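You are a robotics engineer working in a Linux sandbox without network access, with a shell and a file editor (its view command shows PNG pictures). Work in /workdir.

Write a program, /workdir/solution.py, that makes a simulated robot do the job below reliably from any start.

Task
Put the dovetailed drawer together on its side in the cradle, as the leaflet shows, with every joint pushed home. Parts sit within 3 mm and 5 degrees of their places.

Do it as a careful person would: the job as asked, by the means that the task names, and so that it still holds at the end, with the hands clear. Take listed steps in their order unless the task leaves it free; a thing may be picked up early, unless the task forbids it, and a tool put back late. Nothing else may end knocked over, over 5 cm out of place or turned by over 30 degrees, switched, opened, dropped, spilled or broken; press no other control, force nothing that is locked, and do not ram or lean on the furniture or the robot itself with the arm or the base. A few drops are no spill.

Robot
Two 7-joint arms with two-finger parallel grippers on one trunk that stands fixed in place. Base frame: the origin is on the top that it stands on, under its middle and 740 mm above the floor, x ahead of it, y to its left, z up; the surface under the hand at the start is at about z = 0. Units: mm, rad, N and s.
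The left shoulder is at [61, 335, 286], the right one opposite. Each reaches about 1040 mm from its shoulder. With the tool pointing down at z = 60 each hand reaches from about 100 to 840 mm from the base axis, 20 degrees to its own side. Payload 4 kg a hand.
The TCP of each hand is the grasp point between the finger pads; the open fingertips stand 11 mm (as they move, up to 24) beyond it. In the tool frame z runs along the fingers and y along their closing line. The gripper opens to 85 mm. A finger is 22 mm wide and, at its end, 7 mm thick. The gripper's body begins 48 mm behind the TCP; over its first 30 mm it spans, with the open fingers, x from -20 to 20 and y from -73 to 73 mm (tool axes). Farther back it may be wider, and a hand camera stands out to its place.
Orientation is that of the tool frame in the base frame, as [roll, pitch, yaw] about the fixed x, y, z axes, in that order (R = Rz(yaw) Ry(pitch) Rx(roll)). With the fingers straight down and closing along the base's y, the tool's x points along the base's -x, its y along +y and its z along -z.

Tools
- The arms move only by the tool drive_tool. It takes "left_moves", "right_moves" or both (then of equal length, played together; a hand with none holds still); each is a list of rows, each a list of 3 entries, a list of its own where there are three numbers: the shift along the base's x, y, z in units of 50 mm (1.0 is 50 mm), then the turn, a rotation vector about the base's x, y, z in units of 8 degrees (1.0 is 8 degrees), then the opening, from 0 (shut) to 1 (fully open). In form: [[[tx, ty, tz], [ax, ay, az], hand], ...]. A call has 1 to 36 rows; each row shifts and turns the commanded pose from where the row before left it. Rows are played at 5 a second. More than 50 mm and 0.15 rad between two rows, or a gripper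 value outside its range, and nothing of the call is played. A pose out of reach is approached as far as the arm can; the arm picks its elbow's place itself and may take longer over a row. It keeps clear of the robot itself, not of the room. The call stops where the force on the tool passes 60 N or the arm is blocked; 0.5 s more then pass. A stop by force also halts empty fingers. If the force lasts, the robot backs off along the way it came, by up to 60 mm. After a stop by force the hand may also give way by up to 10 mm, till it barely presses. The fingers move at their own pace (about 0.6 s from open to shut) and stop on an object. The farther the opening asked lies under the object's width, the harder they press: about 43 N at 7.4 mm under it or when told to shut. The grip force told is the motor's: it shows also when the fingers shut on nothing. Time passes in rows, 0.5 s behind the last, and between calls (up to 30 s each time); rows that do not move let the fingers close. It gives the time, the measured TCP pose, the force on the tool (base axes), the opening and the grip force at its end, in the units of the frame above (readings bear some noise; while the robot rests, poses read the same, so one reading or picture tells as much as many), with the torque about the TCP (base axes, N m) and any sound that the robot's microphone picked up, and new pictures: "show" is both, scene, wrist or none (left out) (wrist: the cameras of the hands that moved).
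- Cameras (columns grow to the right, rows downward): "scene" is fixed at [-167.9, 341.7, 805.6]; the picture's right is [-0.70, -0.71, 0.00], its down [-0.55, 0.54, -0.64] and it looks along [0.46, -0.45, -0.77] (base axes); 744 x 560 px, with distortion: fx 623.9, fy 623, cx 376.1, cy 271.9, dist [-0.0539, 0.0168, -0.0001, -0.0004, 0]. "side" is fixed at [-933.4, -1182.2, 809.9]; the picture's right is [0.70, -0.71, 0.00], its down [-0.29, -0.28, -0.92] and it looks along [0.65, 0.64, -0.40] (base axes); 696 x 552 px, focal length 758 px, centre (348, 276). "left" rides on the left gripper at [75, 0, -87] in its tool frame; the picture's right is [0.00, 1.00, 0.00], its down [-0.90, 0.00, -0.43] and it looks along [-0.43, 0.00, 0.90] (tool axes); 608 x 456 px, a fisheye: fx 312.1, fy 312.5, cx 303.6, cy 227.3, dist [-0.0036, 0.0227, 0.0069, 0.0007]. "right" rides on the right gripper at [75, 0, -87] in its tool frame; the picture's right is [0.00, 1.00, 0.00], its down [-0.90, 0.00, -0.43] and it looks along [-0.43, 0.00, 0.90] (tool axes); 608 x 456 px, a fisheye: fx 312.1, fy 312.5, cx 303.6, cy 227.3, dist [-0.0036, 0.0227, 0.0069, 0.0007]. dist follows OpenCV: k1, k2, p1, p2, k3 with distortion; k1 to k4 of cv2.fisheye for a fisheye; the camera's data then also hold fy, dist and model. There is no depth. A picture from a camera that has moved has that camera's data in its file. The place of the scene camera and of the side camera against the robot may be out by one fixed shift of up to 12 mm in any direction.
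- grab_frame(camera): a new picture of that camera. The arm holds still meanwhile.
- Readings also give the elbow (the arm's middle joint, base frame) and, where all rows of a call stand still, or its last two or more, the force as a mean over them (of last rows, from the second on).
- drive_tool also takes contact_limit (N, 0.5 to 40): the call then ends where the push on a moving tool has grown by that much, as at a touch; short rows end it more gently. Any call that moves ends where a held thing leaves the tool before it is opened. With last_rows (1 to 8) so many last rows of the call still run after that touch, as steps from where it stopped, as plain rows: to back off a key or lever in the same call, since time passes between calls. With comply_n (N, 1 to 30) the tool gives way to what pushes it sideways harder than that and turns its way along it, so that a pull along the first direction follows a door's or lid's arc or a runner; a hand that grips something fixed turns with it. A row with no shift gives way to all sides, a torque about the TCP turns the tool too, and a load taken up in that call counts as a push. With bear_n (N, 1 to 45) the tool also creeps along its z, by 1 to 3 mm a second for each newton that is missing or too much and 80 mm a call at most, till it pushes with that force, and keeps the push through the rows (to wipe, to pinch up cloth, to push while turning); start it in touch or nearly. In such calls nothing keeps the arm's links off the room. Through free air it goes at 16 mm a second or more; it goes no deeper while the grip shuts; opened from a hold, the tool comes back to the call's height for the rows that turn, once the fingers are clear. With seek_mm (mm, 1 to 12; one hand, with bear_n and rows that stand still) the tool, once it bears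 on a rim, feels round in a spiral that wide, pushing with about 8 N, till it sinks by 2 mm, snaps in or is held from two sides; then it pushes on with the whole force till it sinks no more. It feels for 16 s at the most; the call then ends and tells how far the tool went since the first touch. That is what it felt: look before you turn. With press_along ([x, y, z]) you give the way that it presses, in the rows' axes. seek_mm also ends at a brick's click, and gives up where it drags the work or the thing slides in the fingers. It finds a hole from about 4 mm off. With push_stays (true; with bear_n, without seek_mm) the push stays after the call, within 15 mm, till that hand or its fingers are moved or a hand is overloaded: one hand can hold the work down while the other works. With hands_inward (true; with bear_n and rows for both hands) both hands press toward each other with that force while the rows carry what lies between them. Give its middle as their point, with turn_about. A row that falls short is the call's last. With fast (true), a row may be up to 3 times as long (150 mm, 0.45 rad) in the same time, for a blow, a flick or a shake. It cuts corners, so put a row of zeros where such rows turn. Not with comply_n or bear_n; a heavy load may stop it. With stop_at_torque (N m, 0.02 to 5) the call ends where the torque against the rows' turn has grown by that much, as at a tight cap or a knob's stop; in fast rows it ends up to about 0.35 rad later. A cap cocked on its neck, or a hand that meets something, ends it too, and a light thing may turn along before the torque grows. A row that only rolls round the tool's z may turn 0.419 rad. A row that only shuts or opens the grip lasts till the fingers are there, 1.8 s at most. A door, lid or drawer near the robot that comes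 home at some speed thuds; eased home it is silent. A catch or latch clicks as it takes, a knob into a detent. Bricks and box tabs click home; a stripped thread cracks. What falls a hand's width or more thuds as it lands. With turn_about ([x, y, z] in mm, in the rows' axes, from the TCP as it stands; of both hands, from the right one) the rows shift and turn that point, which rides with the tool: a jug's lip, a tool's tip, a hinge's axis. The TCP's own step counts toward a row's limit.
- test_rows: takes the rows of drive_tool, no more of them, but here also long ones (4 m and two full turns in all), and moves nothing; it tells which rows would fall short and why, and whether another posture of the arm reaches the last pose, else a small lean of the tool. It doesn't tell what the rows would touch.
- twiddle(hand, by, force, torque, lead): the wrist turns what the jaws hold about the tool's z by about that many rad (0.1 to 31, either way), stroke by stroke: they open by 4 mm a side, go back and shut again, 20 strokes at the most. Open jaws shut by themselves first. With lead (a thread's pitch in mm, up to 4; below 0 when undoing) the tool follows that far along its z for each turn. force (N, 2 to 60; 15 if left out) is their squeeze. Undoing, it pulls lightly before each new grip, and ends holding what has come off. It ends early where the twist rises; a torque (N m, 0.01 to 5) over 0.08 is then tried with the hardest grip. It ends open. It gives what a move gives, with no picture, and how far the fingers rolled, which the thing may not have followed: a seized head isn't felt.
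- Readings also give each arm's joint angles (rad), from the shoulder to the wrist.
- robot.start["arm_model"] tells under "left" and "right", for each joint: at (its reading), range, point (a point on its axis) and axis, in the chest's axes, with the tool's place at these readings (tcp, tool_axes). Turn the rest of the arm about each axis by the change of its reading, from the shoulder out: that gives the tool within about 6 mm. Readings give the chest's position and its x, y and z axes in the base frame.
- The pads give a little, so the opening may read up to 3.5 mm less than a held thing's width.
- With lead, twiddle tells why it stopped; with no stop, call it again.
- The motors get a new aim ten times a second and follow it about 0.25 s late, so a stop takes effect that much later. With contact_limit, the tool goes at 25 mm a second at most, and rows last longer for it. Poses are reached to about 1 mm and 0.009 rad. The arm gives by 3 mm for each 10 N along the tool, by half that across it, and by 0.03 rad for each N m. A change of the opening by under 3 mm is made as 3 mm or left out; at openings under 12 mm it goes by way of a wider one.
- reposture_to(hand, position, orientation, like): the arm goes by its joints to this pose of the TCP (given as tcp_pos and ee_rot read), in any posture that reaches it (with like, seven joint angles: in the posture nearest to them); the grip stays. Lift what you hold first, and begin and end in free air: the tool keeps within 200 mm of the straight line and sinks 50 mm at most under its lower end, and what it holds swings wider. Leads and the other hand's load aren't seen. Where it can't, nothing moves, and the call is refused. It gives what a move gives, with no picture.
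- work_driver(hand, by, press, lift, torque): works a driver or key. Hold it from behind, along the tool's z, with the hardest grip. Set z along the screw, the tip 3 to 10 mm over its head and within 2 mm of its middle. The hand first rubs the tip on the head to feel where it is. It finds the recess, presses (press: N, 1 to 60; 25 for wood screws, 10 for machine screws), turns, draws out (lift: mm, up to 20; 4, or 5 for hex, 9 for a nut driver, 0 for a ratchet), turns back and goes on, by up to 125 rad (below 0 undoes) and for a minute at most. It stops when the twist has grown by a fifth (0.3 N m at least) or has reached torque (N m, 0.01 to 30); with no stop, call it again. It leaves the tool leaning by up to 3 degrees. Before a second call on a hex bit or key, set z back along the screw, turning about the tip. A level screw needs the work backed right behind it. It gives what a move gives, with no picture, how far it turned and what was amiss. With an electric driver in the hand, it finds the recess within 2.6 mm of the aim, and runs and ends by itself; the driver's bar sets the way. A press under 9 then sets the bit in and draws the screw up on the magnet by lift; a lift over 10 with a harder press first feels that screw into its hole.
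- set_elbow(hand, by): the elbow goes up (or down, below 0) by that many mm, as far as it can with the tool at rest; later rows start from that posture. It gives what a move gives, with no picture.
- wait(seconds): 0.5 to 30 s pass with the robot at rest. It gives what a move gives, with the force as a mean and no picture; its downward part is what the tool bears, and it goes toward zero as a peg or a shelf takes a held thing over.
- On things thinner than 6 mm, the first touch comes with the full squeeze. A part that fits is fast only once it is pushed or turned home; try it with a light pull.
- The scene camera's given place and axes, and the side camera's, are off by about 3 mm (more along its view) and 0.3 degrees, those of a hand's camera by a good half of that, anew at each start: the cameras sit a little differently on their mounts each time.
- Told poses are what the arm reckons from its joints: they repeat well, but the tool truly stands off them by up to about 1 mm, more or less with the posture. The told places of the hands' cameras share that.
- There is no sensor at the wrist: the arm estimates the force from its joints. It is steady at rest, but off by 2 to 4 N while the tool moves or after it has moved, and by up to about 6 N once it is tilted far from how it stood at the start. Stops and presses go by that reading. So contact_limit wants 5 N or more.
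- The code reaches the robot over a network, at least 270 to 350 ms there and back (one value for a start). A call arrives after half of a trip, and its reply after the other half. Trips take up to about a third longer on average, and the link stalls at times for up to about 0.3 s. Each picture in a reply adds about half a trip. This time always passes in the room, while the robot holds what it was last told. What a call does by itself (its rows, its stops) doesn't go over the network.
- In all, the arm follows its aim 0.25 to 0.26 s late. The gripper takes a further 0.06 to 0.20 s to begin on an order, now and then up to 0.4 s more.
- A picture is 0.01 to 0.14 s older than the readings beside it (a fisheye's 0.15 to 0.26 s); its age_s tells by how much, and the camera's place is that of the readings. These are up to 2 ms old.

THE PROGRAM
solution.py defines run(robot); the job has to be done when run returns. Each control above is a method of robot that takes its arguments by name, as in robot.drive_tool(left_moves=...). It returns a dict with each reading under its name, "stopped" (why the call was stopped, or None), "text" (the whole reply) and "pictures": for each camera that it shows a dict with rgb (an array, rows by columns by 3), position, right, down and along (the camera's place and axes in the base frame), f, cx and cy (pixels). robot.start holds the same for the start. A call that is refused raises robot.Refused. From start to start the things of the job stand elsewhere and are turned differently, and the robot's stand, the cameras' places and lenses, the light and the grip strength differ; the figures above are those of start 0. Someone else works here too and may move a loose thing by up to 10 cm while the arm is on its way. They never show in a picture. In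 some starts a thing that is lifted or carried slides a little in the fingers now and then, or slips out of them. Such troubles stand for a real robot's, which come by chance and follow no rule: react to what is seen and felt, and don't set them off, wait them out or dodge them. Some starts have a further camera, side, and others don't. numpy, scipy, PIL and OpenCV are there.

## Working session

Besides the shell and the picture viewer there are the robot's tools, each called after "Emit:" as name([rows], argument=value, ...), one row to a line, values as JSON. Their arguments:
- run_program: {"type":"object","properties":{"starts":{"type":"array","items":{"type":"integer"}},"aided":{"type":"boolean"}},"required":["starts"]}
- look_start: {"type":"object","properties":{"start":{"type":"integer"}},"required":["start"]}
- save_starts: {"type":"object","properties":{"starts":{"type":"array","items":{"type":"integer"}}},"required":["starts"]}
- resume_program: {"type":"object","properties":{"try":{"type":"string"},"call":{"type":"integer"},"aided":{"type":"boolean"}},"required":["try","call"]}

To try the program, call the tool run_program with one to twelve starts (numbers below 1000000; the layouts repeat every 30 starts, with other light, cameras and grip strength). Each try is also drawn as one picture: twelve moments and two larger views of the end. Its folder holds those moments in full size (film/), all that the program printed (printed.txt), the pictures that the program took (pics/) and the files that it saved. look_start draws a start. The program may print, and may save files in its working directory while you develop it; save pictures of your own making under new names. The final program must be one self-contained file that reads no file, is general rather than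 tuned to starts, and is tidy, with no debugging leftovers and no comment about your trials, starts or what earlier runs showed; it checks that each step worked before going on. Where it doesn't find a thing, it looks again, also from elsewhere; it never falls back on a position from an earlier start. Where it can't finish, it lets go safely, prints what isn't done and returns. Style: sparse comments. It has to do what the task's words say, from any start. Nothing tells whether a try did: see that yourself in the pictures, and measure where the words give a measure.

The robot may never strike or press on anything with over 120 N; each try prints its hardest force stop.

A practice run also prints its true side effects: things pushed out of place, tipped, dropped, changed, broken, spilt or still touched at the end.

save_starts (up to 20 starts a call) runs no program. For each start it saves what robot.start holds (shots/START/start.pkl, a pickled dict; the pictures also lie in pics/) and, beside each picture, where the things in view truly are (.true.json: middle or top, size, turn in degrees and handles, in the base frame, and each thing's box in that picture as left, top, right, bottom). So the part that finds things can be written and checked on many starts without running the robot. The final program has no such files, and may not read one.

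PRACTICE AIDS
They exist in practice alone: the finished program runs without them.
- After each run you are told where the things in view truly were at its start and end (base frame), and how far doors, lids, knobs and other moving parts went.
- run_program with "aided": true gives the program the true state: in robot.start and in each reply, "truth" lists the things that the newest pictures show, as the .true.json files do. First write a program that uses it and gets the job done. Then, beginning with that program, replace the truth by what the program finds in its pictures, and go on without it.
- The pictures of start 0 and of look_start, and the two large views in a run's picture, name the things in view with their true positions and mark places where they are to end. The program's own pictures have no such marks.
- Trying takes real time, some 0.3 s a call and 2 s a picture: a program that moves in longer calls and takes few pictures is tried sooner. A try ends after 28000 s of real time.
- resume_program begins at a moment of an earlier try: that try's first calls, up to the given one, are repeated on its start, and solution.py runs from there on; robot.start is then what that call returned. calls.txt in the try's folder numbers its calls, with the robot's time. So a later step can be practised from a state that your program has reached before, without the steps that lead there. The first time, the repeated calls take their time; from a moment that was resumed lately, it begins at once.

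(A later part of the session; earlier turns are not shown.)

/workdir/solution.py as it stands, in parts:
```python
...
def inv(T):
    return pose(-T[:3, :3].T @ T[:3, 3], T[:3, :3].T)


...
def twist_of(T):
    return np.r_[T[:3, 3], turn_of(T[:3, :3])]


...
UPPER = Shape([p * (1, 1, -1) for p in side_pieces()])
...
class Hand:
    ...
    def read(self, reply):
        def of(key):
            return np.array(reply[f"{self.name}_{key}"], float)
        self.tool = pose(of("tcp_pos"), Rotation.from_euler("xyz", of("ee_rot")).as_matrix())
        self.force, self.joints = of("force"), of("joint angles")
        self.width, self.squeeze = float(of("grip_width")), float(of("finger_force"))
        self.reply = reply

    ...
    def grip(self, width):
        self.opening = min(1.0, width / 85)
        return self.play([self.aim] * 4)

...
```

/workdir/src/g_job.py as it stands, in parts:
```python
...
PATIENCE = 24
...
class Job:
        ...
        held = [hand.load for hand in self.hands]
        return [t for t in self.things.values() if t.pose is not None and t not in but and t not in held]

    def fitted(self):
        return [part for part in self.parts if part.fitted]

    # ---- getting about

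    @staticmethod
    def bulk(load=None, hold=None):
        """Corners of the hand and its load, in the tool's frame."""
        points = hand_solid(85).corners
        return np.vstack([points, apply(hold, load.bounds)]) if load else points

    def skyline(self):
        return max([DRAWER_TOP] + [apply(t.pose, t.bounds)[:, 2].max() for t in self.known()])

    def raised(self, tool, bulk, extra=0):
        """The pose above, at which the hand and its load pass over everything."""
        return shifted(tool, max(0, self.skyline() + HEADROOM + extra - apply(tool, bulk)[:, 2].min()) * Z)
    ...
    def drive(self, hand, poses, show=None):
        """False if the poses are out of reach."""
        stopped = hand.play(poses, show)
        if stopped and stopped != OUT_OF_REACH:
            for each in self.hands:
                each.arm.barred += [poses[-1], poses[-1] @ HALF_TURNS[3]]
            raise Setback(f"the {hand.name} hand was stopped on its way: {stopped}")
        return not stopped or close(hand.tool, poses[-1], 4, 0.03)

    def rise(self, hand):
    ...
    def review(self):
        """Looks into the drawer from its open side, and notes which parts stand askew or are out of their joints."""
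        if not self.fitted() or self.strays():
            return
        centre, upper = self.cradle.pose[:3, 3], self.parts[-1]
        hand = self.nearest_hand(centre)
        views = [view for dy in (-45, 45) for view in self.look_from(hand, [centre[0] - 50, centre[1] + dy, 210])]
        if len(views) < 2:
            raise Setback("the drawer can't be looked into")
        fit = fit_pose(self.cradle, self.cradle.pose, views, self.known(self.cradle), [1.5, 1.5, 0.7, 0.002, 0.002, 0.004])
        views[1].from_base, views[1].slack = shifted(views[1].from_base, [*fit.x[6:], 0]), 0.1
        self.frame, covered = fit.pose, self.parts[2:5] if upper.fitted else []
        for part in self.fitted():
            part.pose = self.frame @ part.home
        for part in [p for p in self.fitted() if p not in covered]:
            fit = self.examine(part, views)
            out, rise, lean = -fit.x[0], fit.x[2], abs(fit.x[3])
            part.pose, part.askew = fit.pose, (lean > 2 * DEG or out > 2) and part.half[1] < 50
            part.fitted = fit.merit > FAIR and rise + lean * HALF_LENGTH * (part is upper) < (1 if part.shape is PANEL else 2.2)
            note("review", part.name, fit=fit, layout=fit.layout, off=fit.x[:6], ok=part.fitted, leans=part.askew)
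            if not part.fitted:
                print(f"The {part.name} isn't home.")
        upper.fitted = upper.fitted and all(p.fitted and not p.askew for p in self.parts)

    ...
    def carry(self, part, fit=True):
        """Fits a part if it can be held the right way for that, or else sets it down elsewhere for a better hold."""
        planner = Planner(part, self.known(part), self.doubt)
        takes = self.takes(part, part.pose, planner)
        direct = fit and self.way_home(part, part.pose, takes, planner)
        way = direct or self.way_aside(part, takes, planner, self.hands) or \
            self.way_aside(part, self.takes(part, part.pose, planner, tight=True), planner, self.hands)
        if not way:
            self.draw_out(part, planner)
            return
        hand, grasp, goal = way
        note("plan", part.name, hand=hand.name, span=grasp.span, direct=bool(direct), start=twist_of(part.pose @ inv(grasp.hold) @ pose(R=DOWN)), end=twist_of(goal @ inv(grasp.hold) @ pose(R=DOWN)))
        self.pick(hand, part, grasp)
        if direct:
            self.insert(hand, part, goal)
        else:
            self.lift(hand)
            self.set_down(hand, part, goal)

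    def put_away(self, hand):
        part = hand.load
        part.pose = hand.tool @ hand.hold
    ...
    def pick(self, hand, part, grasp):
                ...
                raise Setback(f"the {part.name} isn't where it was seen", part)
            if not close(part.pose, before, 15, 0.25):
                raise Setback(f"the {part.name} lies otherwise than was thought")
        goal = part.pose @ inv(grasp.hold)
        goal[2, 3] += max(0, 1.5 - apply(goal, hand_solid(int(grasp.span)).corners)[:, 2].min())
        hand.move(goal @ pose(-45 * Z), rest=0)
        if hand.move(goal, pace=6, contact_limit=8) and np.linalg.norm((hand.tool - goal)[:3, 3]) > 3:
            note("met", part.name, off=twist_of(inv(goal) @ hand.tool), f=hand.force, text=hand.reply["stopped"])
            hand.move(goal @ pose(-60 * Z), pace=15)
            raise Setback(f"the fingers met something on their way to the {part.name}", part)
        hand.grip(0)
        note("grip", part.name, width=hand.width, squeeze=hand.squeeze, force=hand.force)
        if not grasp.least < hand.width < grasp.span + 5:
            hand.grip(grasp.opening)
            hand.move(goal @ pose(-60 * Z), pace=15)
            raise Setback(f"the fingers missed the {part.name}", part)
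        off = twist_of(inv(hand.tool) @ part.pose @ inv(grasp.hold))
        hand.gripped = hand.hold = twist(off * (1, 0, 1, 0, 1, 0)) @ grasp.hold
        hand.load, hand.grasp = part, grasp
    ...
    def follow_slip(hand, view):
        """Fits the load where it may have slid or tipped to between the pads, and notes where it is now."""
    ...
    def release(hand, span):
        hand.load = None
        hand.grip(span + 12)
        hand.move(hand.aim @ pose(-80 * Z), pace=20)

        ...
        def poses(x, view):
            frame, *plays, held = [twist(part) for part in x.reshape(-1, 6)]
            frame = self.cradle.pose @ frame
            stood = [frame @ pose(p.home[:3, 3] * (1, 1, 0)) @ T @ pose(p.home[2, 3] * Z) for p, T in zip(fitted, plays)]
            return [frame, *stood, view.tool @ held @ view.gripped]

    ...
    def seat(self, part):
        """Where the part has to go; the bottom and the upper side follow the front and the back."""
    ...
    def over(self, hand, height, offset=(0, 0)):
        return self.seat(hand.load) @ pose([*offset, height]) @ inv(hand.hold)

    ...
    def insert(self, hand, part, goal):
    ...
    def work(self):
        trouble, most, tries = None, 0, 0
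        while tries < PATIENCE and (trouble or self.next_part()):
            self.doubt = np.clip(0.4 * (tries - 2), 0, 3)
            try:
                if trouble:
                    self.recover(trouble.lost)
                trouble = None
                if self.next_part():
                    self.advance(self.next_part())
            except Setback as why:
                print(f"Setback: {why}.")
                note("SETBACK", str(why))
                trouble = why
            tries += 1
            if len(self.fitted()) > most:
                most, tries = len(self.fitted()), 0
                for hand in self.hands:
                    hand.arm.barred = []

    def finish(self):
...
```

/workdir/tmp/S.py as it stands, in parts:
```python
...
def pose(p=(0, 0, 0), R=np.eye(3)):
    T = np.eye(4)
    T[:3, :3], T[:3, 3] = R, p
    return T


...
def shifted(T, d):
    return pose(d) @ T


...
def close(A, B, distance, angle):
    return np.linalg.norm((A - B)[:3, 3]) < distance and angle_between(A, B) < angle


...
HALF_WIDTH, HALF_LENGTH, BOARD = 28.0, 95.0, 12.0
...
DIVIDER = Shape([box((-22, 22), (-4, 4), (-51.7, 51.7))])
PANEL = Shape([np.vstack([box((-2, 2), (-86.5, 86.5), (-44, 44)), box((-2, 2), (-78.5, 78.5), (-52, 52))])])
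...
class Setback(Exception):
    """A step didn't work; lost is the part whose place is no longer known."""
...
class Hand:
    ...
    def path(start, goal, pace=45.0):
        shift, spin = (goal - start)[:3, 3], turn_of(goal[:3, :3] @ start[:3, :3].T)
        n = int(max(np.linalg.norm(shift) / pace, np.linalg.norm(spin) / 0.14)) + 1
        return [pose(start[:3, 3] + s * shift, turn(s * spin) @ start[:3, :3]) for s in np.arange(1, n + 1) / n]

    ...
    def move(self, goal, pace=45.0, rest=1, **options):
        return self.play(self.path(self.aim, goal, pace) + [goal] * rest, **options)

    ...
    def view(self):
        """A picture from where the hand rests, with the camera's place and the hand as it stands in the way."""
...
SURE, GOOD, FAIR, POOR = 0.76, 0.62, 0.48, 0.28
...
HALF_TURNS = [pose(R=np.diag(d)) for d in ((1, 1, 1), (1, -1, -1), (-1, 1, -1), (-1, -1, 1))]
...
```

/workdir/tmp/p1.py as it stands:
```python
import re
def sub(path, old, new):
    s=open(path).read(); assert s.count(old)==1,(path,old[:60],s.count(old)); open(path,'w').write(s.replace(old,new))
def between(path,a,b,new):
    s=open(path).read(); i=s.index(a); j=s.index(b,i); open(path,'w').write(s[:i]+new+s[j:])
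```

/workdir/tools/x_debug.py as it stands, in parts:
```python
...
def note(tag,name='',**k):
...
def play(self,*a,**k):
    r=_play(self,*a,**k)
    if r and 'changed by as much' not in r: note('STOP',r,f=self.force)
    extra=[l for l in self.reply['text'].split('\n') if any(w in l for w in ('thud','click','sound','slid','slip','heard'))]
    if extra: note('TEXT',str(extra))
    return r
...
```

View /workdir/tmp/a.png

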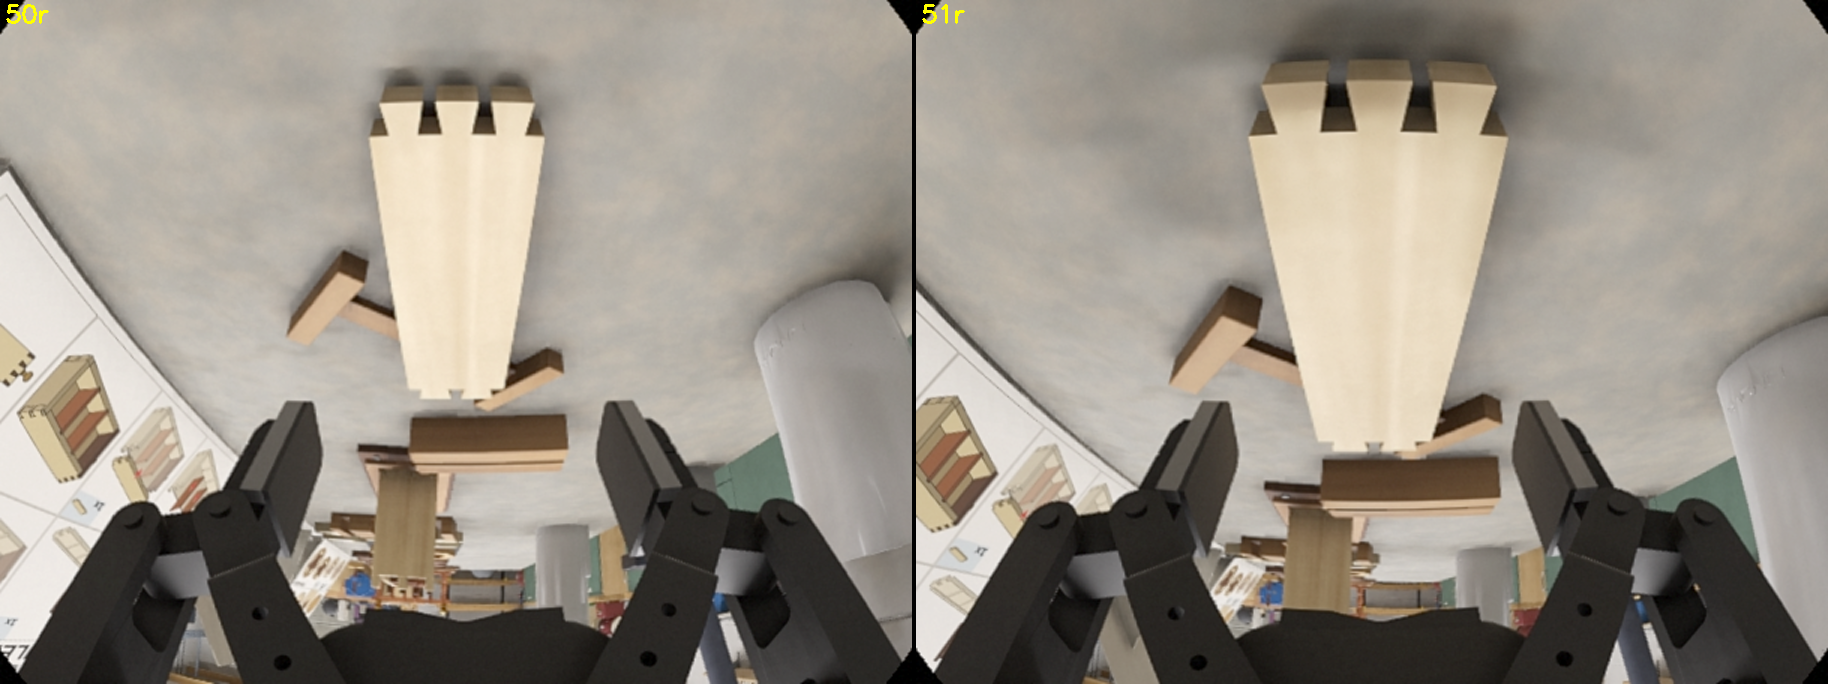

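```bash
cd /workdir; sed -n 120,252p src/e_find.py; sed -n 275,312p src/e_find.py; grep -c "accept board rest ok=False" runs/04[0-8]*/notes.txt | grep -v ":0"
```

```text
    def score(self, p, R, step):
        total = np.zeros(len(p))
        for patch, (centre, half, _) in enumerate(self.thing.paint):
            points, normals = (a.astype(np.float32) for a in skin(centre, half, step))
            for k, view in enumerate(self.views):
                at = apply(view.from_base, p).astype(np.float32)
                near = np.flatnonzero(view.shows(view.project(at), -80))
                turned = (view.from_base[:3, :3] @ R[near]).astype(np.float32).transpose(0, 2, 1)
                P = points @ turned + at[near, None]
                area = np.maximum(0, -((normals @ turned) * P).sum(2)) / (P * P).sum(2) ** 1.5
                total[near] += (area * self.worth(k, patch, P)).sum(1) * view.focal.prod()
        return total

    def settle(self, p, R, rise):
        low = (R[:, 2] @ self.thing.bounds.T).min(1)
        p[:, :2] = np.clip(p[:, :2], *REACH)
        p[:, 2] = np.clip(p[:, 2], -low, rise - low)
        return p, R

    def scatter(self, count, attitudes, rise):
        R = attitudes[self.rng.integers(len(attitudes), size=12 * count)]
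        p, R = self.settle(np.c_[self.rng.uniform(*REACH, (len(R), 2)), np.zeros(len(R))], R, 0)
        p[:, 2] += np.maximum(0, self.rng.uniform(-rise, rise, len(p))) * (rise > 40)
        worths = np.array([self.worth(k, 0, apply(view.from_base, p)) for k, view in enumerate(self.views)])
        chance = np.maximum(0, worths.sum(0) / ((worths != 0).sum(0) + 0.5)) ** 2 + 1e-4
        pick = self.rng.choice(len(p), count, p=chance / chance.sum())
        return p[pick], Rotation.from_rotvec(np.outer(self.rng.uniform(0, 2 * np.pi, count), Z)).as_matrix() @ R[pick]

    def distinct(self, p, R, scores, count):
        ends = np.hstack([p, (np.abs(R) * self.thing.half).reshape(-1, 9)])
        chosen, left = [], np.argsort(-scores)
        while len(left) and len(chosen) < count:
            chosen.append(left[0])
            left = left[np.linalg.norm(ends[left] - ends[left[0]], axis=1) > 22]
        return p[chosen], R[chosen], scores[chosen]

    def best(self, attitudes, lean, rise, count=3, brood=14):
        size = self.thing.half.max()
        p, R = self.scatter(4000, attitudes, rise)
        scores = self.score(p, R, size / 2)
        for keep, spread, step in ((30, 12, size / 3), (12, 6, size / 5), (6, 3, size / 9), (count + 1, 1.5, size / 12)):
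            p, R, _ = self.distinct(p, R, scores, keep)
            scores = self.score(p, R, step)
            for _ in range(8):
                shape = (len(p) * brood, 6)
                noise = self.rng.normal(size=shape) * self.rng.choice([0, 0, 0.5, 1.2, 3], shape) * spread
                Q = R.repeat(brood, 0)
                turns = Rotation.from_rotvec(noise[:, 3:] * (lean, lean, 1) / (size + 20)).as_matrix()
                q, Q = self.settle(p.repeat(brood, 0) + (Q @ noise[:, :3, None])[..., 0], turns @ Q, rise)
                tried = self.score(q, Q, step).reshape(-1, brood)
                better = np.flatnonzero(tried.max(1) > scores)
                pick = brood * better + tried.argmax(1)[better]
                p[better], R[better], scores[better] = q[pick], Q[pick], tried.max(1)[better]
        p, R, scores = self.distinct(p, R, scores, count)
        return [pose(a, b) for a, b, s in zip(p, R, scores) if s > max(0, 0.3 * scores[0])]


def supported(thing, T, known, shift, tilt):
    """The pose and its spread, given that a board on its edge has that edge level, on the top or in a slot."""
    if not thing.loose:
        return T, [shift, shift, 1, 0.003, 0.003, tilt]
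    spread = [shift] * 3 + [tilt] * 3
    thin, *others = np.argsort(thing.half)
    edge, post = sorted(others, key=lambda axis: abs(T[2, axis]))
    if abs(T[2, edge]) < 0.07 and abs(T[2, post]) > 0.9:
        normal = np.cross(T[:3, edge], T[:3, post])
        T, spread[3 + thin] = pose(T[:3, 3], turn(-np.arctan(T[2, edge] / T[2, post]) * normal) @ T[:3, :3]), 0.003
        slotted = thing.shape is PANEL or any(k.shape is BLOCK and (np.abs(apply(inv(k.pose), T[:3, 3])) < k.half)[:2].all()
                                              for k in known)
        gap = apply(T, thing.shape.corners)[:, 2].min() - SLOT_FLOOR * slotted
        if abs(gap) < 6:
            T, spread[post] = shifted(T, -gap * Z), 0.3
    return T, spread


def fit_pose(thing, T, views, known, spread, pivot=np.eye(4), start=np.zeros(6)):
    """Fits a thing's edges near the pose T; the fit also gets the pose, and how much of it has the thing's colour."""
    def placed(x):
        return T @ pivot @ twist(x) @ inv(pivot)

    def layout(x):
        at, slack = placed(x), np.r_[0, 0, x[6:]].reshape(-1, 2)
        return [(view, thing.shape, pose([*off, 0]) @ view.from_base @ at, hidden)
                for view, hidden, off in zip(views, blockers, slack)]

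    blockers = [[view.hand] + [(k.body, view.from_base @ k.pose) for k in known] for view in views]
    slack = np.repeat([view.slack for view in views[1:]], 2)
    fit = Fit(layout, np.r_[spread, slack], (5, 3.5, 2.5, 1.8, 1.2, 1.0), np.r_[start, 0 * slack])
    fit.pose = placed(fit.x)
    sights = [(view, S, hidden) for view, _, S, hidden in layout(fit.x)]
    right, seen = colour_match(*thing.paint[0][:2], thing.colours, sights)
    fit.colour = right / (seen + 1)
    if thing.shape is FRONT:
        right, seen = colour_match(*KNOB, [(view, S, hidden + [(thing.body, S)]) for view, S, hidden in sights])
        fit.evidence += 0.25 * (2 * right - seen)
    points = apply(fit.pose, thing.core)
    buried = np.min([points[:, 2]] + [k.shape.gaps(apply(inv(k.pose), points)) for k in known], axis=0) < -1.5
    fit.merit = fit.quality * min(1, fit.colour / (0.7 if thing.loose else 0.5)) * max(0, 1 - 1.5 * buried.mean())
    fit.layout = layout
    return fit


def refine(thing, T, views, known, shift=5.0, tilt=0.1):
    T, spread = supported(thing, T, known, shift, tilt)
    return fit_pose(thing, T, views, known, spread)


def colour_match(centre, half, colours, sights):
    """How much of a box's skin is seen in its colours, and how much is seen at all."""
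    points, normals = skin(centre, half, 6)
    right = seen = 0
    for view, T, blockers in sights:
        P = apply(T, points)
        facing = -(normals @ T[:3, :3].T * unit(P)).sum(1)
        keep = (facing > 0) & view.shows(view.project(P))
        for solid, S in blockers:
            keep &= solid.entry(inv(S)[:3, 3], apply(inv(S), P)) > 1
        u, v = (view.project(P[keep]) / 2).astype(int).T
        shares = colour_shares(view)
        right += sum(shares[colour][v, u] for colour in colours) @ facing[keep]
        seen += sum(share[v, u] for share in shares.values()) @ facing[keep]
    return right, seen


def best_views(T, views, count):
    def cost(view):
        P = apply(view.from_base, T[:3, 3])
        solid, S = view.hand
        hidden = not view.shows(view.project(P), 15) or solid.entry(inv(S)[:3, 3], apply(inv(S), P[None]))[0] < 1
        return np.linalg.norm(P) + 1000 * hidden
    return sorted(views, key=cost)[:count]



def locate(thing, views, known, guess=None):
    """The best fit of a thing: under the pose that it fell from, else as it usually stands, else lying in any way."""
    search, best = Search(thing, views, known), None
    stances = [(ATTITUDES[:1], 0, 10), (ATTITUDES, 0, 10), (ATTITUDES, 1, 32), (ATTITUDES, 1, 70), (ATTITUDES, 1, 150)]
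    rounds = (search.best(*stance) for stance in (stances if thing.loose else [(ATTITUDES[:1], 0, 0)] * 3))
    if guess is not None:
        rounds = itertools.chain([[shifted(guess, -drop * Z) for drop in range(0, 40, 5)]], rounds)
    for poses in rounds:
        fits = [refine(thing, T, best_views(T, views, 4), known) for T in poses]
        for fit in sorted(fits, key=lambda f: -f.merit)[:2]:
            if fit.merit > 0.15:
                fit = polish(thing, fit, views, known, 8)
                best = fit if best is None or fit.merit > best.merit else best
                if best.merit > GOOD:
                    return best
    return best


def make_things():
    """Everything to be found, large things first; homes are in the lower side's frame."""
    board = (HALF_WIDTH, BOARD / 2, INNER_HEIGHT / 2 + 8)
    middle, end, every, o = BOARD / 2 + INNER_HEIGHT / 2, HALF_LENGTH - BOARD / 2 + 0.5, (0, 1, 2, 3), (0, 0, 0)
    maple, beech, pale = {"maple": 1, "beech": 0.2}, {"beech": 1}, {"maple": 1, "beech": 1}
    plate = [((0, y, -10), (47, 8, 4), {"walnut": 3, "cherry": 2}) for y in (-116, 116)]
    things = [
        Thing("cradle", CRADLE, [((0, 0, -5), (44, 108, 7), pale), ((0, 0, 4), (27, 85, 2), maple)] + plate, unlike=(0, 3)),
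        Thing("slotted block", BLOCK, [(o, (100, 37.5, 15), beech)]),
        Thing("bottom", PANEL, [(o, (2, 85, 51), pale)], alike=every, home=pose([19, 0, middle - 0.3]), entry=112),
        Thing("panel block", PANEL_BLOCK, [(o, (27.5, 60, 15), beech)]),
        *[Thing(name + " divider", DIVIDER, [(o, (22, 4, 52), {"cherry": 1})], alike=every,
                home=pose([-6, y, middle - 0.6]), entry=GROOVE_DEPTH) for name, y in (("first", HOUSING), ("second", -HOUSING))],
        Thing("upper side", UPPER, [(o, (HALF_WIDTH, HALF_LENGTH - 2, BOARD / 2), maple)], unlike=every,
              home=pose([0, 0, 2 * middle]), entry=PIN_LENGTH),
        Thing("back", BACK, [(o, board, maple)], unlike=every, home=pose([0, -end, middle]), entry=PIN_LENGTH),
        Thing("front", FRONT, [(o, board, {"walnut": 1})], unlike=every, home=pose([0, end, middle]), entry=PIN_LENGTH),
        Thing("board rest", REST, [((0, 0, -3.5), (58, 7, 3.5), beech)] + [((x, 0, 0), (7, 34, 7), beech) for x in (-65, 65)])]
    return {thing.name: thing for thing in things}
runs/040_start203/notes.txt:1
runs/041_start213/notes.txt:1
runs/041_start221/notes.txt:1
runs/043_start233/notes.txt:2
runs/043_start251/notes.txt:2
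runs/046_start263/notes.txt:1
runs/046_start267/notes.txt:1
runs/048_start272/notes.txt:3
runs/048_start313/notes.txt:1
```

```bash
cd /workdir; export OMP_NUM_THREADS=1 OPENBLAS_NUM_THREADS=1; cat > tmp/p3.py <<'E'
import sys; sys.path.insert(0,'/workdir/tmp')
from p1 import *
G='src/g_job.py'
sub(G,'''        self.lift(hand)
        if self.follow_slip(hand, hand.view()).quality < POOR:
            raise Setback(f"the {part.name} doesn't sit in the fingers as planned")
        self.frame, self.sights = self.cradle.pose, []
''','''        self.lift(hand)
        self.frame, self.sights = self.cradle.pose, []
''')
sub(G,'''    @staticmethod
    def lift(hand):
        hand.move(shifted(hand.aim, 30 * Z), pace=10)
''','''    def lift(self, hand):
        """Lifts the load a little, and puts it back if it doesn't come along as it was taken."""
        part, taken = hand.load, hand.aim
        hand.move(shifted(taken, 30 * Z), pace=10, rest=2, show="wrist")
        fit = self.follow_slip(hand, hand.view())
        if self.doubt < 1 and hand.grasp.cost < 6 and (fit.quality < FAIR or np.hypot(*fit.x[:2]) > 8):
            hand.move(taken, pace=3, contact_limit=6)
            if (hand.tool @ hand.hold)[2, 3] < part.pose[2, 3] + 14:
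                self.release(hand, hand.grasp.span)
            raise Setback(f"the {part.name} slid as it was lifted", part)
        return fit.quality > POOR
''')
sub(G,'''        self.lift(hand)
        self.frame, self.sights = self.cradle.pose, []
''','''        if not self.lift(hand):
            raise Setback(f"the {part.name} doesn't sit in the fingers as planned")
        self.frame, self.sights = self.cradle.pose, []
''')
sub(G,'''            part.fitted = fit.merit > FAIR and rise + lean * HALF_LENGTH * (part is upper) < (1 if part.shape is PANEL else 2.2)
''','''            # under the upper side, the front and the back are as far down as it is
            rise = rise + lean * HALF_LENGTH if part is upper else 0 if covered else rise
            part.fitted = fit.merit > FAIR and rise < {PANEL: 1, DIVIDER: 3}.get(part.shape, 2.2)
''')
sub(G,'''            for each in self.hands:
                each.arm.barred += [poses[-1], poses[-1] @ HALF_TURNS[3]]
            raise Setback(f"the {hand.name} hand was stopped on its way: {stopped}")
        return not stopped or close(hand.tool, poses[-1], 4, 0.03)
''','''            self.bar(poses[-1])
            raise Setback(f"the {hand.name} hand was stopped on its way: {stopped}")
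        return not stopped or close(hand.tool, poses[-1], 4, 0.03)

    def bar(self, tool):
        for hand in self.hands:
            hand.arm.barred += [tool, tool @ HALF_TURNS[3]]
''')
sub(G,'''            hand.move(goal @ pose(-60 * Z), pace=15)
            raise Setback(f"the fingers met''','''            hand.move(goal @ pose(-60 * Z), pace=15)
            self.bar(goal)
            raise Setback(f"the fingers met''')
sub(G,'''                most, tries = len(self.fitted()), 0
                for hand in self.hands:
''','''                most, tries = len(self.fitted()), 0
            if tries % 6 == 0:
                for hand in self.hands:
''')
E
python tmp/p3.py; grep -n "cost = skew" src/f_plan.py; grep -h "plan .*span=5[0-5]\|plan .*span=[2-4]" runs/04*/notes.txt | wc -l
```

```text
56:                cost = skew + 3 * (span > 20) + max(0, 22 - bite) * (0.1 + 0.15 * abs(tilt))
60
```

```bash
cd /workdir; export OMP_NUM_THREADS=1 OPENBLAS_NUM_THREADS=1; cat > tmp/p3.py <<'E'
import sys; sys.path.insert(0,'/workdir/tmp')
from p1 import *
G='src/g_job.py'
between(G,'    def lift(self, hand):','    @staticmethod\n    def follow_slip','''    @staticmethod
    def lift(hand):
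        hand.move(shifted(hand.aim, 30 * Z), pace=10)

    def try_hold(self, hand, part):
        """Lifts the load a little, and puts it back if it doesn't come along as it was taken."""
        taken = hand.aim
        self.lift(hand)
        fit = self.follow_slip(hand, hand.view())
        if self.doubt < 1 and (fit.quality < FAIR or np.hypot(*fit.x[:2]) > 8):
            hand.move(taken, pace=3, contact_limit=6)
            if (hand.tool @ hand.hold)[2, 3] < part.pose[2, 3] + 14:
                self.release(hand, hand.grasp.span)
            raise Setback(f"the {part.name} slid as it was lifted", part)
        if fit.quality < POOR:
            raise Setback(f"the {part.name} doesn't sit in the fingers as planned")

''')
sub(G,'''        if not self.lift(hand):
            raise Setback(f"the {part.name} doesn't sit in the fingers as planned")
''','''        self.try_hold(hand, part)
''')
E
python tmp/p3.py; cat > tools/x_drop3.py <<'E'

# forced drops of the upper side beside the drawer, for practice only
_measure=Job.measure; COUNT=[0]; PATIENCE=16
def measure(job,hand,part):
    if part.shape is UPPER and COUNT[0]<3:
        COUNT[0]+=1; rng=np.random.default_rng(int(abs(hand.tool[:3,3].sum())*1000))
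        at=job.over(hand,rng.uniform(27,50),(rng.uniform(-85,-60),rng.uniform(-40,40)*(COUNT[0]>1)))
        hand.move(at,pace=15)
        note('FORCED',part.name,at=twist_of(inv(job.seat(part))@at@hand.hold))
        hand.grip(60); hand.grip(0); hand.play([hand.aim]*3)
    return _measure(job,hand,part)
Job.measure=measure
E
cat src/*.py tools/x_debug.py tools/x_drop3.py > solution.py; python -c "import ast;ast.parse(open('solution.py').read())"
```

```text
(no output)
```

Emit:
run_program(starts=[300,301,303,305,306,308], aided=true)

```text
start 300: the program ran to its end; ended at 1650 s after 418 calls; force stops 0; side effects: dovetail side b was dropped, not set down; picture: runs/050_start300/film.png
truly, at the start (base frame, mm): drawer front middle [370.0, 121.0, 60.0], turned 49.0 degrees; drawer back middle [241.0, 146.0, 68.0], turned 3.0 degrees; drawer bottom middle [256.0, -271.0, 60.0], turned 20.0 degrees; divider middle [141.0, 141.0, 60.0], turned 3.0 degrees; divider middle [191.0, 143.0, 60.0], turned 3.0 degrees; upper drawer side middle [172.0, -435.0, 6.0], turned 102.0 degrees; drawer leaflet middle [533.0, -220.0, 133.0], turned -97.0 degrees; carton leaflet middle [531.0, 255.0, 133.0], turned 90.0 degrees; slim diamond middle [370.0, 275.0, 10.0], turned -83.0 degrees; slim diamond middle [370.0, 370.0, 10.0], turned -99.0 degrees; panel block middle [256.0, -273.0, 15.0], turned -70.0 degrees; slim diamond middle [275.0, 322.0, 10.0], turned -86.0 degrees; board rest middle [270.0, -375.0, 7.0], turned -90.0 degrees; brown carton front top flap middle [779.0, 190.0, 2.0], turned to 0.0 degrees (shut 90.0, open 0.0); brown carton left top flap middle [783.0, 160.0, 8.0], turned to 0.0 degrees (shut 90.0, open 0.0); brown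 carton back top flap middle [779.0, 320.0, 10.0], turned to 0.0 degrees (shut 90.0, open 0.0)
truly, at the end (base frame, mm): drawer front middle [220.0, 19.0, 69.0], turned -89.0 degrees; drawer back middle [220.0, -170.0, 69.0], turned -90.0 degrees; drawer bottom middle [239.0, -81.0, 69.0], turned 90.0 degrees; divider middle [214.0, -108.0, 69.0], turned -90.0 degrees; divider middle [214.0, -52.0, 69.0], turned -90.0 degrees; upper drawer side middle [220.0, -81.0, 123.0], turned -90.0 degrees; slim diamond middle [370.0, 370.0, 10.0], turned -99.0 degrees; ten-sided frame middle [235.0, 550.0, 12.0], turned -90.0 degrees; slim diamond middle [275.0, 322.0, 10.0], turned -86.0 degrees; slim diamond middle [180.0, 370.0, 10.0], turned -82.0 degrees; board rest middle [270.0, -375.0, 7.0], turned -90.0 degrees; slim diamond middle [370.0, 275.0, 10.0], turned -83.0 degrees; slim diamond middle [180.0, 275.0, 10.0], turned -96.0 degrees; carton leaflet middle [531.0, 255.0, 133.0], turned 90.0 degrees; panel block middle [256.0, -273.0, 15.0], turned -70.0 degrees; parquetry leaflet middle [539.0, 710.0, 133.0], turned -90.0 degrees
truly, parts that move: brown carton front top flap turns from 90 (shut) to 0 (open) degrees: 0 at the start, 0 to 0 on the way, 0 at the end; brown carton left top flap turns from 90 (shut) to 0 (open) degrees: 0 at the start, 0 to 0 on the way, 0 at the end; brown carton back top flap turns from 90 (shut) to 0 (open) degrees: 0 at the start, 0 to 0 on the way, 0 at the end; brown carton right top flap turns from 90 (shut) to 0 (open) degrees: -0 at the start, -0 to -0 on the way, -0 at the end
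Setback: the upper side slipped out of the fingers.
The upper side lies hemmed in; drawing it out.
Setback: the upper side slipped out of the fingers.
The upper side lies hemmed in; drawing it out.
Setback: the upper side slipped out of the fingers.
The upper side lies hemmed in; drawing it out.
Setback: the upper side didn't come along.
The drawer is together.
fitted [1, 1, 1, 1, 1, 1] calls 418 views 136

start 301: the program ran to its end; ended at 1275 s after 390 calls; force stops 0; side effects: dovetail side b was dropped, not set down; picture: runs/050_start301/film.png
truly, at the start (base frame, mm): drawer front middle [184.0, 120.0, 60.0], turned -105.0 degrees; drawer back middle [458.0, 223.0, 68.0], turned -7.0 degrees; drawer bottom middle [307.0, -101.0, 60.0], turned 15.0 degrees; divider middle [359.0, 234.0, 60.0], turned -7.0 degrees; divider middle [409.0, 228.0, 60.0], turned -7.0 degrees; upper drawer side middle [218.0, -283.0, 15.0], turned -113.0 degrees; drawer leaflet middle [577.0, -86.0, 133.0], turned -89.0 degrees; carton leaflet middle [631.0, 405.0, 133.0], turned 90.0 degrees; slim diamond middle [470.0, 425.0, 10.0], turned -83.0 degrees; slim diamond middle [470.0, 520.0, 10.0], turned -99.0 degrees; slim diamond middle [375.0, 472.0, 10.0], turned -86.0 degrees; slotted block middle [384.0, 231.0, 15.0], turned -7.0 degrees; panel block middle [308.0, -103.0, 15.0], turned -75.0 degrees; slim diamond middle [280.0, 425.0, 10.0], turned -96.0 degrees; lower drawer side middle [320.0, 70.0, 15.0], turned -90.0 degrees; slim diamond middle [280.0, 520.0, 10.0], turned -82.0 degrees
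truly, at the end (base frame, mm): drawer front middle [320.0, 168.0, 69.0], turned -90.0 degrees; drawer back middle [320.0, -20.0, 69.0], turned -90.0 degrees; drawer bottom middle [339.0, 69.0, 69.0], turned 90.0 degrees; divider middle [314.0, 97.0, 69.0], turned -90.0 degrees; divider middle [314.0, 41.0, 69.0], turned -90.0 degrees; upper drawer side middle [321.0, 69.0, 123.0], turned -90.0 degrees; slim diamond middle [280.0, 425.0, 10.0], turned -96.0 degrees; slim diamond middle [280.0, 520.0, 10.0], turned -82.0 degrees; slim diamond middle [375.0, 472.0, 10.0], turned -86.0 degrees; slim diamond middle [470.0, 425.0, 10.0], turned -83.0 degrees; slim diamond middle [470.0, 520.0, 10.0], turned -99.0 degrees; slotted block middle [383.0, 231.0, 15.0], turned -7.0 degrees; ten-sided frame middle [335.0, 700.0, 12.0], turned -90.0 degrees; carton leaflet middle [631.0, 405.0, 133.0], turned 90.0 degrees
Setback: the upper side slipped out of the fingers.
Setback: the upper side slipped out of the fingers.
The upper side lies hemmed in; drawing it out.
Setback: the upper side slipped out of the fingers.
The upper side lies hemmed in; drawing it out.
The drawer is together.
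fitted [1, 1, 1, 1, 1, 1] calls 390 views 128

start 303: the program ran to its end; ended at 1641 s after 450 calls; force stops 0; side effects: dovetail side b was dropped, not set down; picture: runs/050_start303/film.png
truly, at the start (base frame, mm): drawer front middle [381.0, -50.0, 60.0], turned -161.0 degrees; drawer back middle [418.0, 106.0, 68.0], turned -15.0 degrees; drawer bottom middle [304.0, -286.0, 60.0], turned 7.0 degrees; divider middle [321.0, 133.0, 60.0], turned -15.0 degrees; divider middle [369.0, 119.0, 60.0], turned -15.0 degrees; upper drawer side middle [322.0, -446.0, 19.0], turned -146.0 degrees; drawer leaflet middle [574.0, -258.0, 133.0], turned -90.0 degrees; carton leaflet middle [581.0, 205.0, 133.0], turned 90.0 degrees; slotted block middle [345.0, 126.0, 15.0], turned -15.0 degrees; slim diamond middle [420.0, 225.0, 10.0], turned -83.0 degrees; slim diamond middle [325.0, 272.0, 10.0], turned -86.0 degrees; slim diamond middle [420.0, 320.0, 10.0], turned -99.0 degrees; panel block middle [304.0, -284.0, 15.0], turned -83.0 degrees; slim diamond middle [230.0, 225.0, 10.0], turned -96.0 degrees; lower drawer side middle [270.0, -130.0, 15.0], turned -90.0 degrees; board rest middle [277.0, -451.0, 7.0], turned -55.0 degrees
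truly, at the end (base frame, mm): drawer front middle [269.0, -31.0, 69.0], turned -89.0 degrees; drawer back middle [269.0, -219.0, 69.0], turned -90.0 degrees; drawer bottom middle [288.0, -129.0, 69.0], turned 90.0 degrees; divider middle [264.0, -158.0, 69.0], turned -90.0 degrees; divider middle [264.0, -102.0, 69.0], turned -90.0 degrees; upper drawer side middle [269.0, -130.0, 123.0], turned -90.0 degrees; ten-sided frame middle [285.0, 500.0, 12.0], turned -90.0 degrees; board rest middle [277.0, -452.0, 7.0], turned -55.0 degrees; slim diamond middle [230.0, 320.0, 10.0], turned -82.0 degrees; slim diamond middle [420.0, 320.0, 10.0], turned -99.0 degrees; slim diamond middle [325.0, 272.0, 10.0], turned -86.0 degrees; panel block middle [304.0, -284.0, 15.0], turned -83.0 degrees; slim diamond middle [230.0, 225.0, 10.0], turned -96.0 degrees; slim diamond middle [420.0, 225.0, 10.0], turned -83.0 degrees; broad diamond middle [420.0, 680.0, 10.0], turned -99.0 degrees; parquetry leaflet middle [589.0, 660.0, 133.0], turned -90.0 degrees
Setback: the upper side slipped out of the fingers.
The upper side lies hemmed in; drawing it out.
The first divider stands askew; setting it right.
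Setback: the upper side slipped out of the fingers.
Setback: the upper side slipped out of the fingers.
The upper side lies hemmed in; drawing it out.
Setback: the upper side slipped out of the fingers.
The drawer is together.
fitted [1, 1, 1, 1, 1, 1] calls 450 views 145

start 305: the program ran to its end; ended at 2642 s after 699 calls; force stops 0; side effects: dovetail side b was dropped, not set down; picture: runs/050_start305/film.png
truly, at the start (base frame, mm): drawer front middle [326.0, -24.0, 60.0], turned -123.0 degrees; drawer back middle [356.0, 266.0, 68.0], turned -10.0 degrees; drawer bottom middle [222.0, -159.0, 60.0], turned 30.0 degrees; divider middle [257.0, 282.0, 60.0], turned -10.0 degrees; divider middle [306.0, 274.0, 60.0], turned -10.0 degrees; upper drawer side middle [303.0, -353.0, 15.0], turned -128.0 degrees; drawer leaflet middle [528.0, -106.0, 133.0], turned -89.0 degrees; carton leaflet middle [531.0, 355.0, 133.0], turned 90.0 degrees; slotted block middle [282.0, 278.0, 15.0], turned -10.0 degrees; slim diamond middle [370.0, 375.0, 10.0], turned -83.0 degrees; lower drawer side middle [220.0, 20.0, 15.0], turned -90.0 degrees; panel block middle [223.0, -161.0, 15.0], turned -60.0 degrees; slim diamond middle [275.0, 422.0, 10.0], turned -86.0 degrees; slim diamond middle [370.0, 470.0, 10.0], turned -99.0 degrees; board rest middle [270.0, -275.0, 7.0], turned -90.0 degrees; slim diamond middle [180.0, 375.0, 10.0], turned -96.0 degrees
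truly, at the end (base frame, mm): drawer front middle [220.0, 119.0, 69.0], turned -89.0 degrees; drawer back middle [221.0, -70.0, 69.0], turned -89.0 degrees; drawer bottom middle [239.0, 21.0, 69.0], turned 90.0 degrees; divider middle [215.0, 48.0, 69.0], turned 90.0 degrees; divider middle [215.0, -8.0, 69.0], turned -89.0 degrees; upper drawer side middle [382.0, -161.0, 95.0], turned 112.0 degrees; slim diamond middle [275.0, 422.0, 10.0], turned -86.0 degrees; slim diamond middle [370.0, 470.0, 10.0], turned -99.0 degrees; slim diamond middle [370.0, 375.0, 10.0], turned -83.0 degrees; slim diamond middle [180.0, 470.0, 10.0], turned -82.0 degrees; slim diamond middle [180.0, 375.0, 10.0], turned -96.0 degrees; carton leaflet middle [531.0, 355.0, 133.0], turned 90.0 degrees; slotted block middle [282.0, 278.0, 15.0], turned -10.0 degrees; ten-sided frame middle [235.0, 650.0, 12.0], turned -90.0 degrees; board rest middle [267.0, -273.0, 7.0], turned -90.0 degrees
Setback: the upper side slipped out of the fingers.
Setback: the upper side slipped out of the fingers.
The upper side lies hemmed in; drawing it out.
Setback: the upper side slipped out of the fingers.
Setback: the upper side slipped out of the fingers.
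Setback: the upper side is out of reach.
Setback: the upper side is out of reach.
Setback: the place for the upper side is out of reach.
Setback: the place for the upper side is out of reach.
Setback: the upper side slipped out of the fingers.
The upper side lies hemmed in; drawing it out.
Setback: the upper side slipped out of the fingers.
Not done: upper side.
fitted [1, 1, 1, 1, 1, 0] calls 699 views 223

start 306: the program ran to its end; ended at 1508 s after 444 calls; force stops 0; side effects: dovetail side b was dropped, not set down; picture: runs/050_start306/film.png
truly, at the start (base frame, mm): drawer front middle [432.0, 89.0, 60.0], turned 151.0 degrees; drawer back middle [421.0, 202.0, 68.0], turned -7.0 degrees; drawer bottom middle [382.0, -170.0, 60.0], turned -27.0 degrees; divider middle [322.0, 214.0, 60.0], turned -7.0 degrees; divider middle [371.0, 208.0, 60.0], turned -7.0 degrees; upper drawer side middle [273.0, -389.0, 6.0], turned 136.0 degrees; carton leaflet middle [631.0, 355.0, 133.0], turned 90.0 degrees; drawer leaflet middle [620.0, -118.0, 133.0], turned -98.0 degrees; slim diamond middle [470.0, 375.0, 10.0], turned -83.0 degrees; panel block middle [381.0, -172.0, 15.0], turned -117.0 degrees; slotted block middle [346.0, 211.0, 15.0], turned -7.0 degrees; slim diamond middle [375.0, 422.0, 10.0], turned -86.0 degrees; slim diamond middle [470.0, 470.0, 10.0], turned -99.0 degrees; board rest middle [370.0, -275.0, 7.0], turned -90.0 degrees; lower drawer side middle [320.0, 20.0, 15.0], turned -90.0 degrees; slim diamond middle [280.0, 375.0, 10.0], turned -96.0 degrees
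truly, at the end (base frame, mm): drawer front middle [320.0, 119.0, 69.0], turned -90.0 degrees; drawer back middle [319.0, -70.0, 69.0], turned -90.0 degrees; drawer bottom middle [338.0, 21.0, 69.0], turned -90.0 degrees; divider middle [313.0, -8.0, 69.0], turned -90.0 degrees; divider middle [313.0, 48.0, 69.0], turned -90.0 degrees; upper drawer side middle [320.0, 20.0, 123.0], turned -90.0 degrees; slim diamond middle [280.0, 470.0, 10.0], turned -82.0 degrees; slim diamond middle [280.0, 375.0, 10.0], turned -96.0 degrees; slim diamond middle [375.0, 422.0, 10.0], turned -86.0 degrees; slim diamond middle [470.0, 470.0, 10.0], turned -99.0 degrees; slim diamond middle [470.0, 375.0, 10.0], turned -83.0 degrees; ten-sided frame middle [335.0, 650.0, 12.0], turned -90.0 degrees; slotted block middle [347.0, 211.0, 15.0], turned -7.0 degrees; board rest middle [370.0, -275.0, 7.0], turned -90.0 degrees; carton leaflet middle [631.0, 355.0, 133.0], turned 90.0 degrees
Setback: the upper side slipped out of the fingers.
The upper side lies hemmed in; drawing it out.
Setback: the upper side slipped out of the fingers.
The upper side lies hemmed in; drawing it out.
Setback: the upper side slipped out of the fingers.
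The upper side lies hemmed in; drawing it out.
The drawer is together.
fitted [1, 1, 1, 1, 1, 1] calls 444 views 137

start 308: the program ran to its end; ended at 1403 s after 392 calls; force stops 0; side effects: dovetail side b was dropped, not set down; picture: runs/050_start308/film.png
truly, at the start (base frame, mm): drawer front middle [421.0, 204.0, 60.0], turned 112.0 degrees; drawer back middle [280.0, 246.0, 68.0], turned 23.0 degrees; drawer bottom middle [296.0, -161.0, 60.0], turned -26.0 degrees; divider middle [188.0, 207.0, 60.0], turned 23.0 degrees; divider middle [234.0, 227.0, 60.0], turned 23.0 degrees; upper drawer side middle [247.0, -374.0, 6.0], turned 179.0 degrees; drawer leaflet middle [574.0, -132.0, 133.0], turned -86.0 degrees; carton leaflet middle [581.0, 355.0, 133.0], turned 90.0 degrees; panel block middle [295.0, -163.0, 15.0], turned -116.0 degrees; slim diamond middle [420.0, 375.0, 10.0], turned -83.0 degrees; lower drawer side middle [270.0, 20.0, 15.0], turned -90.0 degrees; slim diamond middle [420.0, 470.0, 10.0], turned -99.0 degrees; board rest middle [320.0, -275.0, 7.0], turned -90.0 degrees; slim diamond middle [325.0, 422.0, 10.0], turned -86.0 degrees; slim diamond middle [230.0, 375.0, 10.0], turned -96.0 degrees; slim diamond middle [230.0, 470.0, 10.0], turned -82.0 degrees
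truly, at the end (base frame, mm): drawer front middle [270.0, 119.0, 69.0], turned -90.0 degrees; drawer back middle [269.0, -69.0, 69.0], turned -90.0 degrees; drawer bottom middle [288.0, 21.0, 69.0], turned -90.0 degrees; divider middle [263.0, 48.0, 69.0], turned -90.0 degrees; divider middle [263.0, -8.0, 69.0], turned -90.0 degrees; upper drawer side middle [270.0, 20.0, 123.0], turned -90.0 degrees; slim diamond middle [325.0, 422.0, 10.0], turned -86.0 degrees; slim diamond middle [230.0, 470.0, 10.0], turned -82.0 degrees; slim diamond middle [230.0, 375.0, 10.0], turned -96.0 degrees; slim diamond middle [420.0, 470.0, 10.0], turned -99.0 degrees; slim diamond middle [420.0, 375.0, 10.0], turned -83.0 degrees; ten-sided frame middle [285.0, 650.0, 12.0], turned -90.0 degrees; carton leaflet middle [581.0, 355.0, 133.0], turned 90.0 degrees; slotted block middle [211.0, 217.0, 15.0], turned 23.0 degrees; board rest middle [320.0, -275.0, 7.0], turned -90.0 degrees
Setback: the upper side slipped out of the fingers.
The upper side lies hemmed in; drawing it out.
Setback: the upper side slipped out of the fingers.
The upper side lies hemmed in; drawing it out.
Setback: the upper side slipped out of the fingers.
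The upper side lies hemmed in; drawing it out.
The drawer is together.
fitted [1, 1, 1, 1, 1, 1] calls 392 views 125
```

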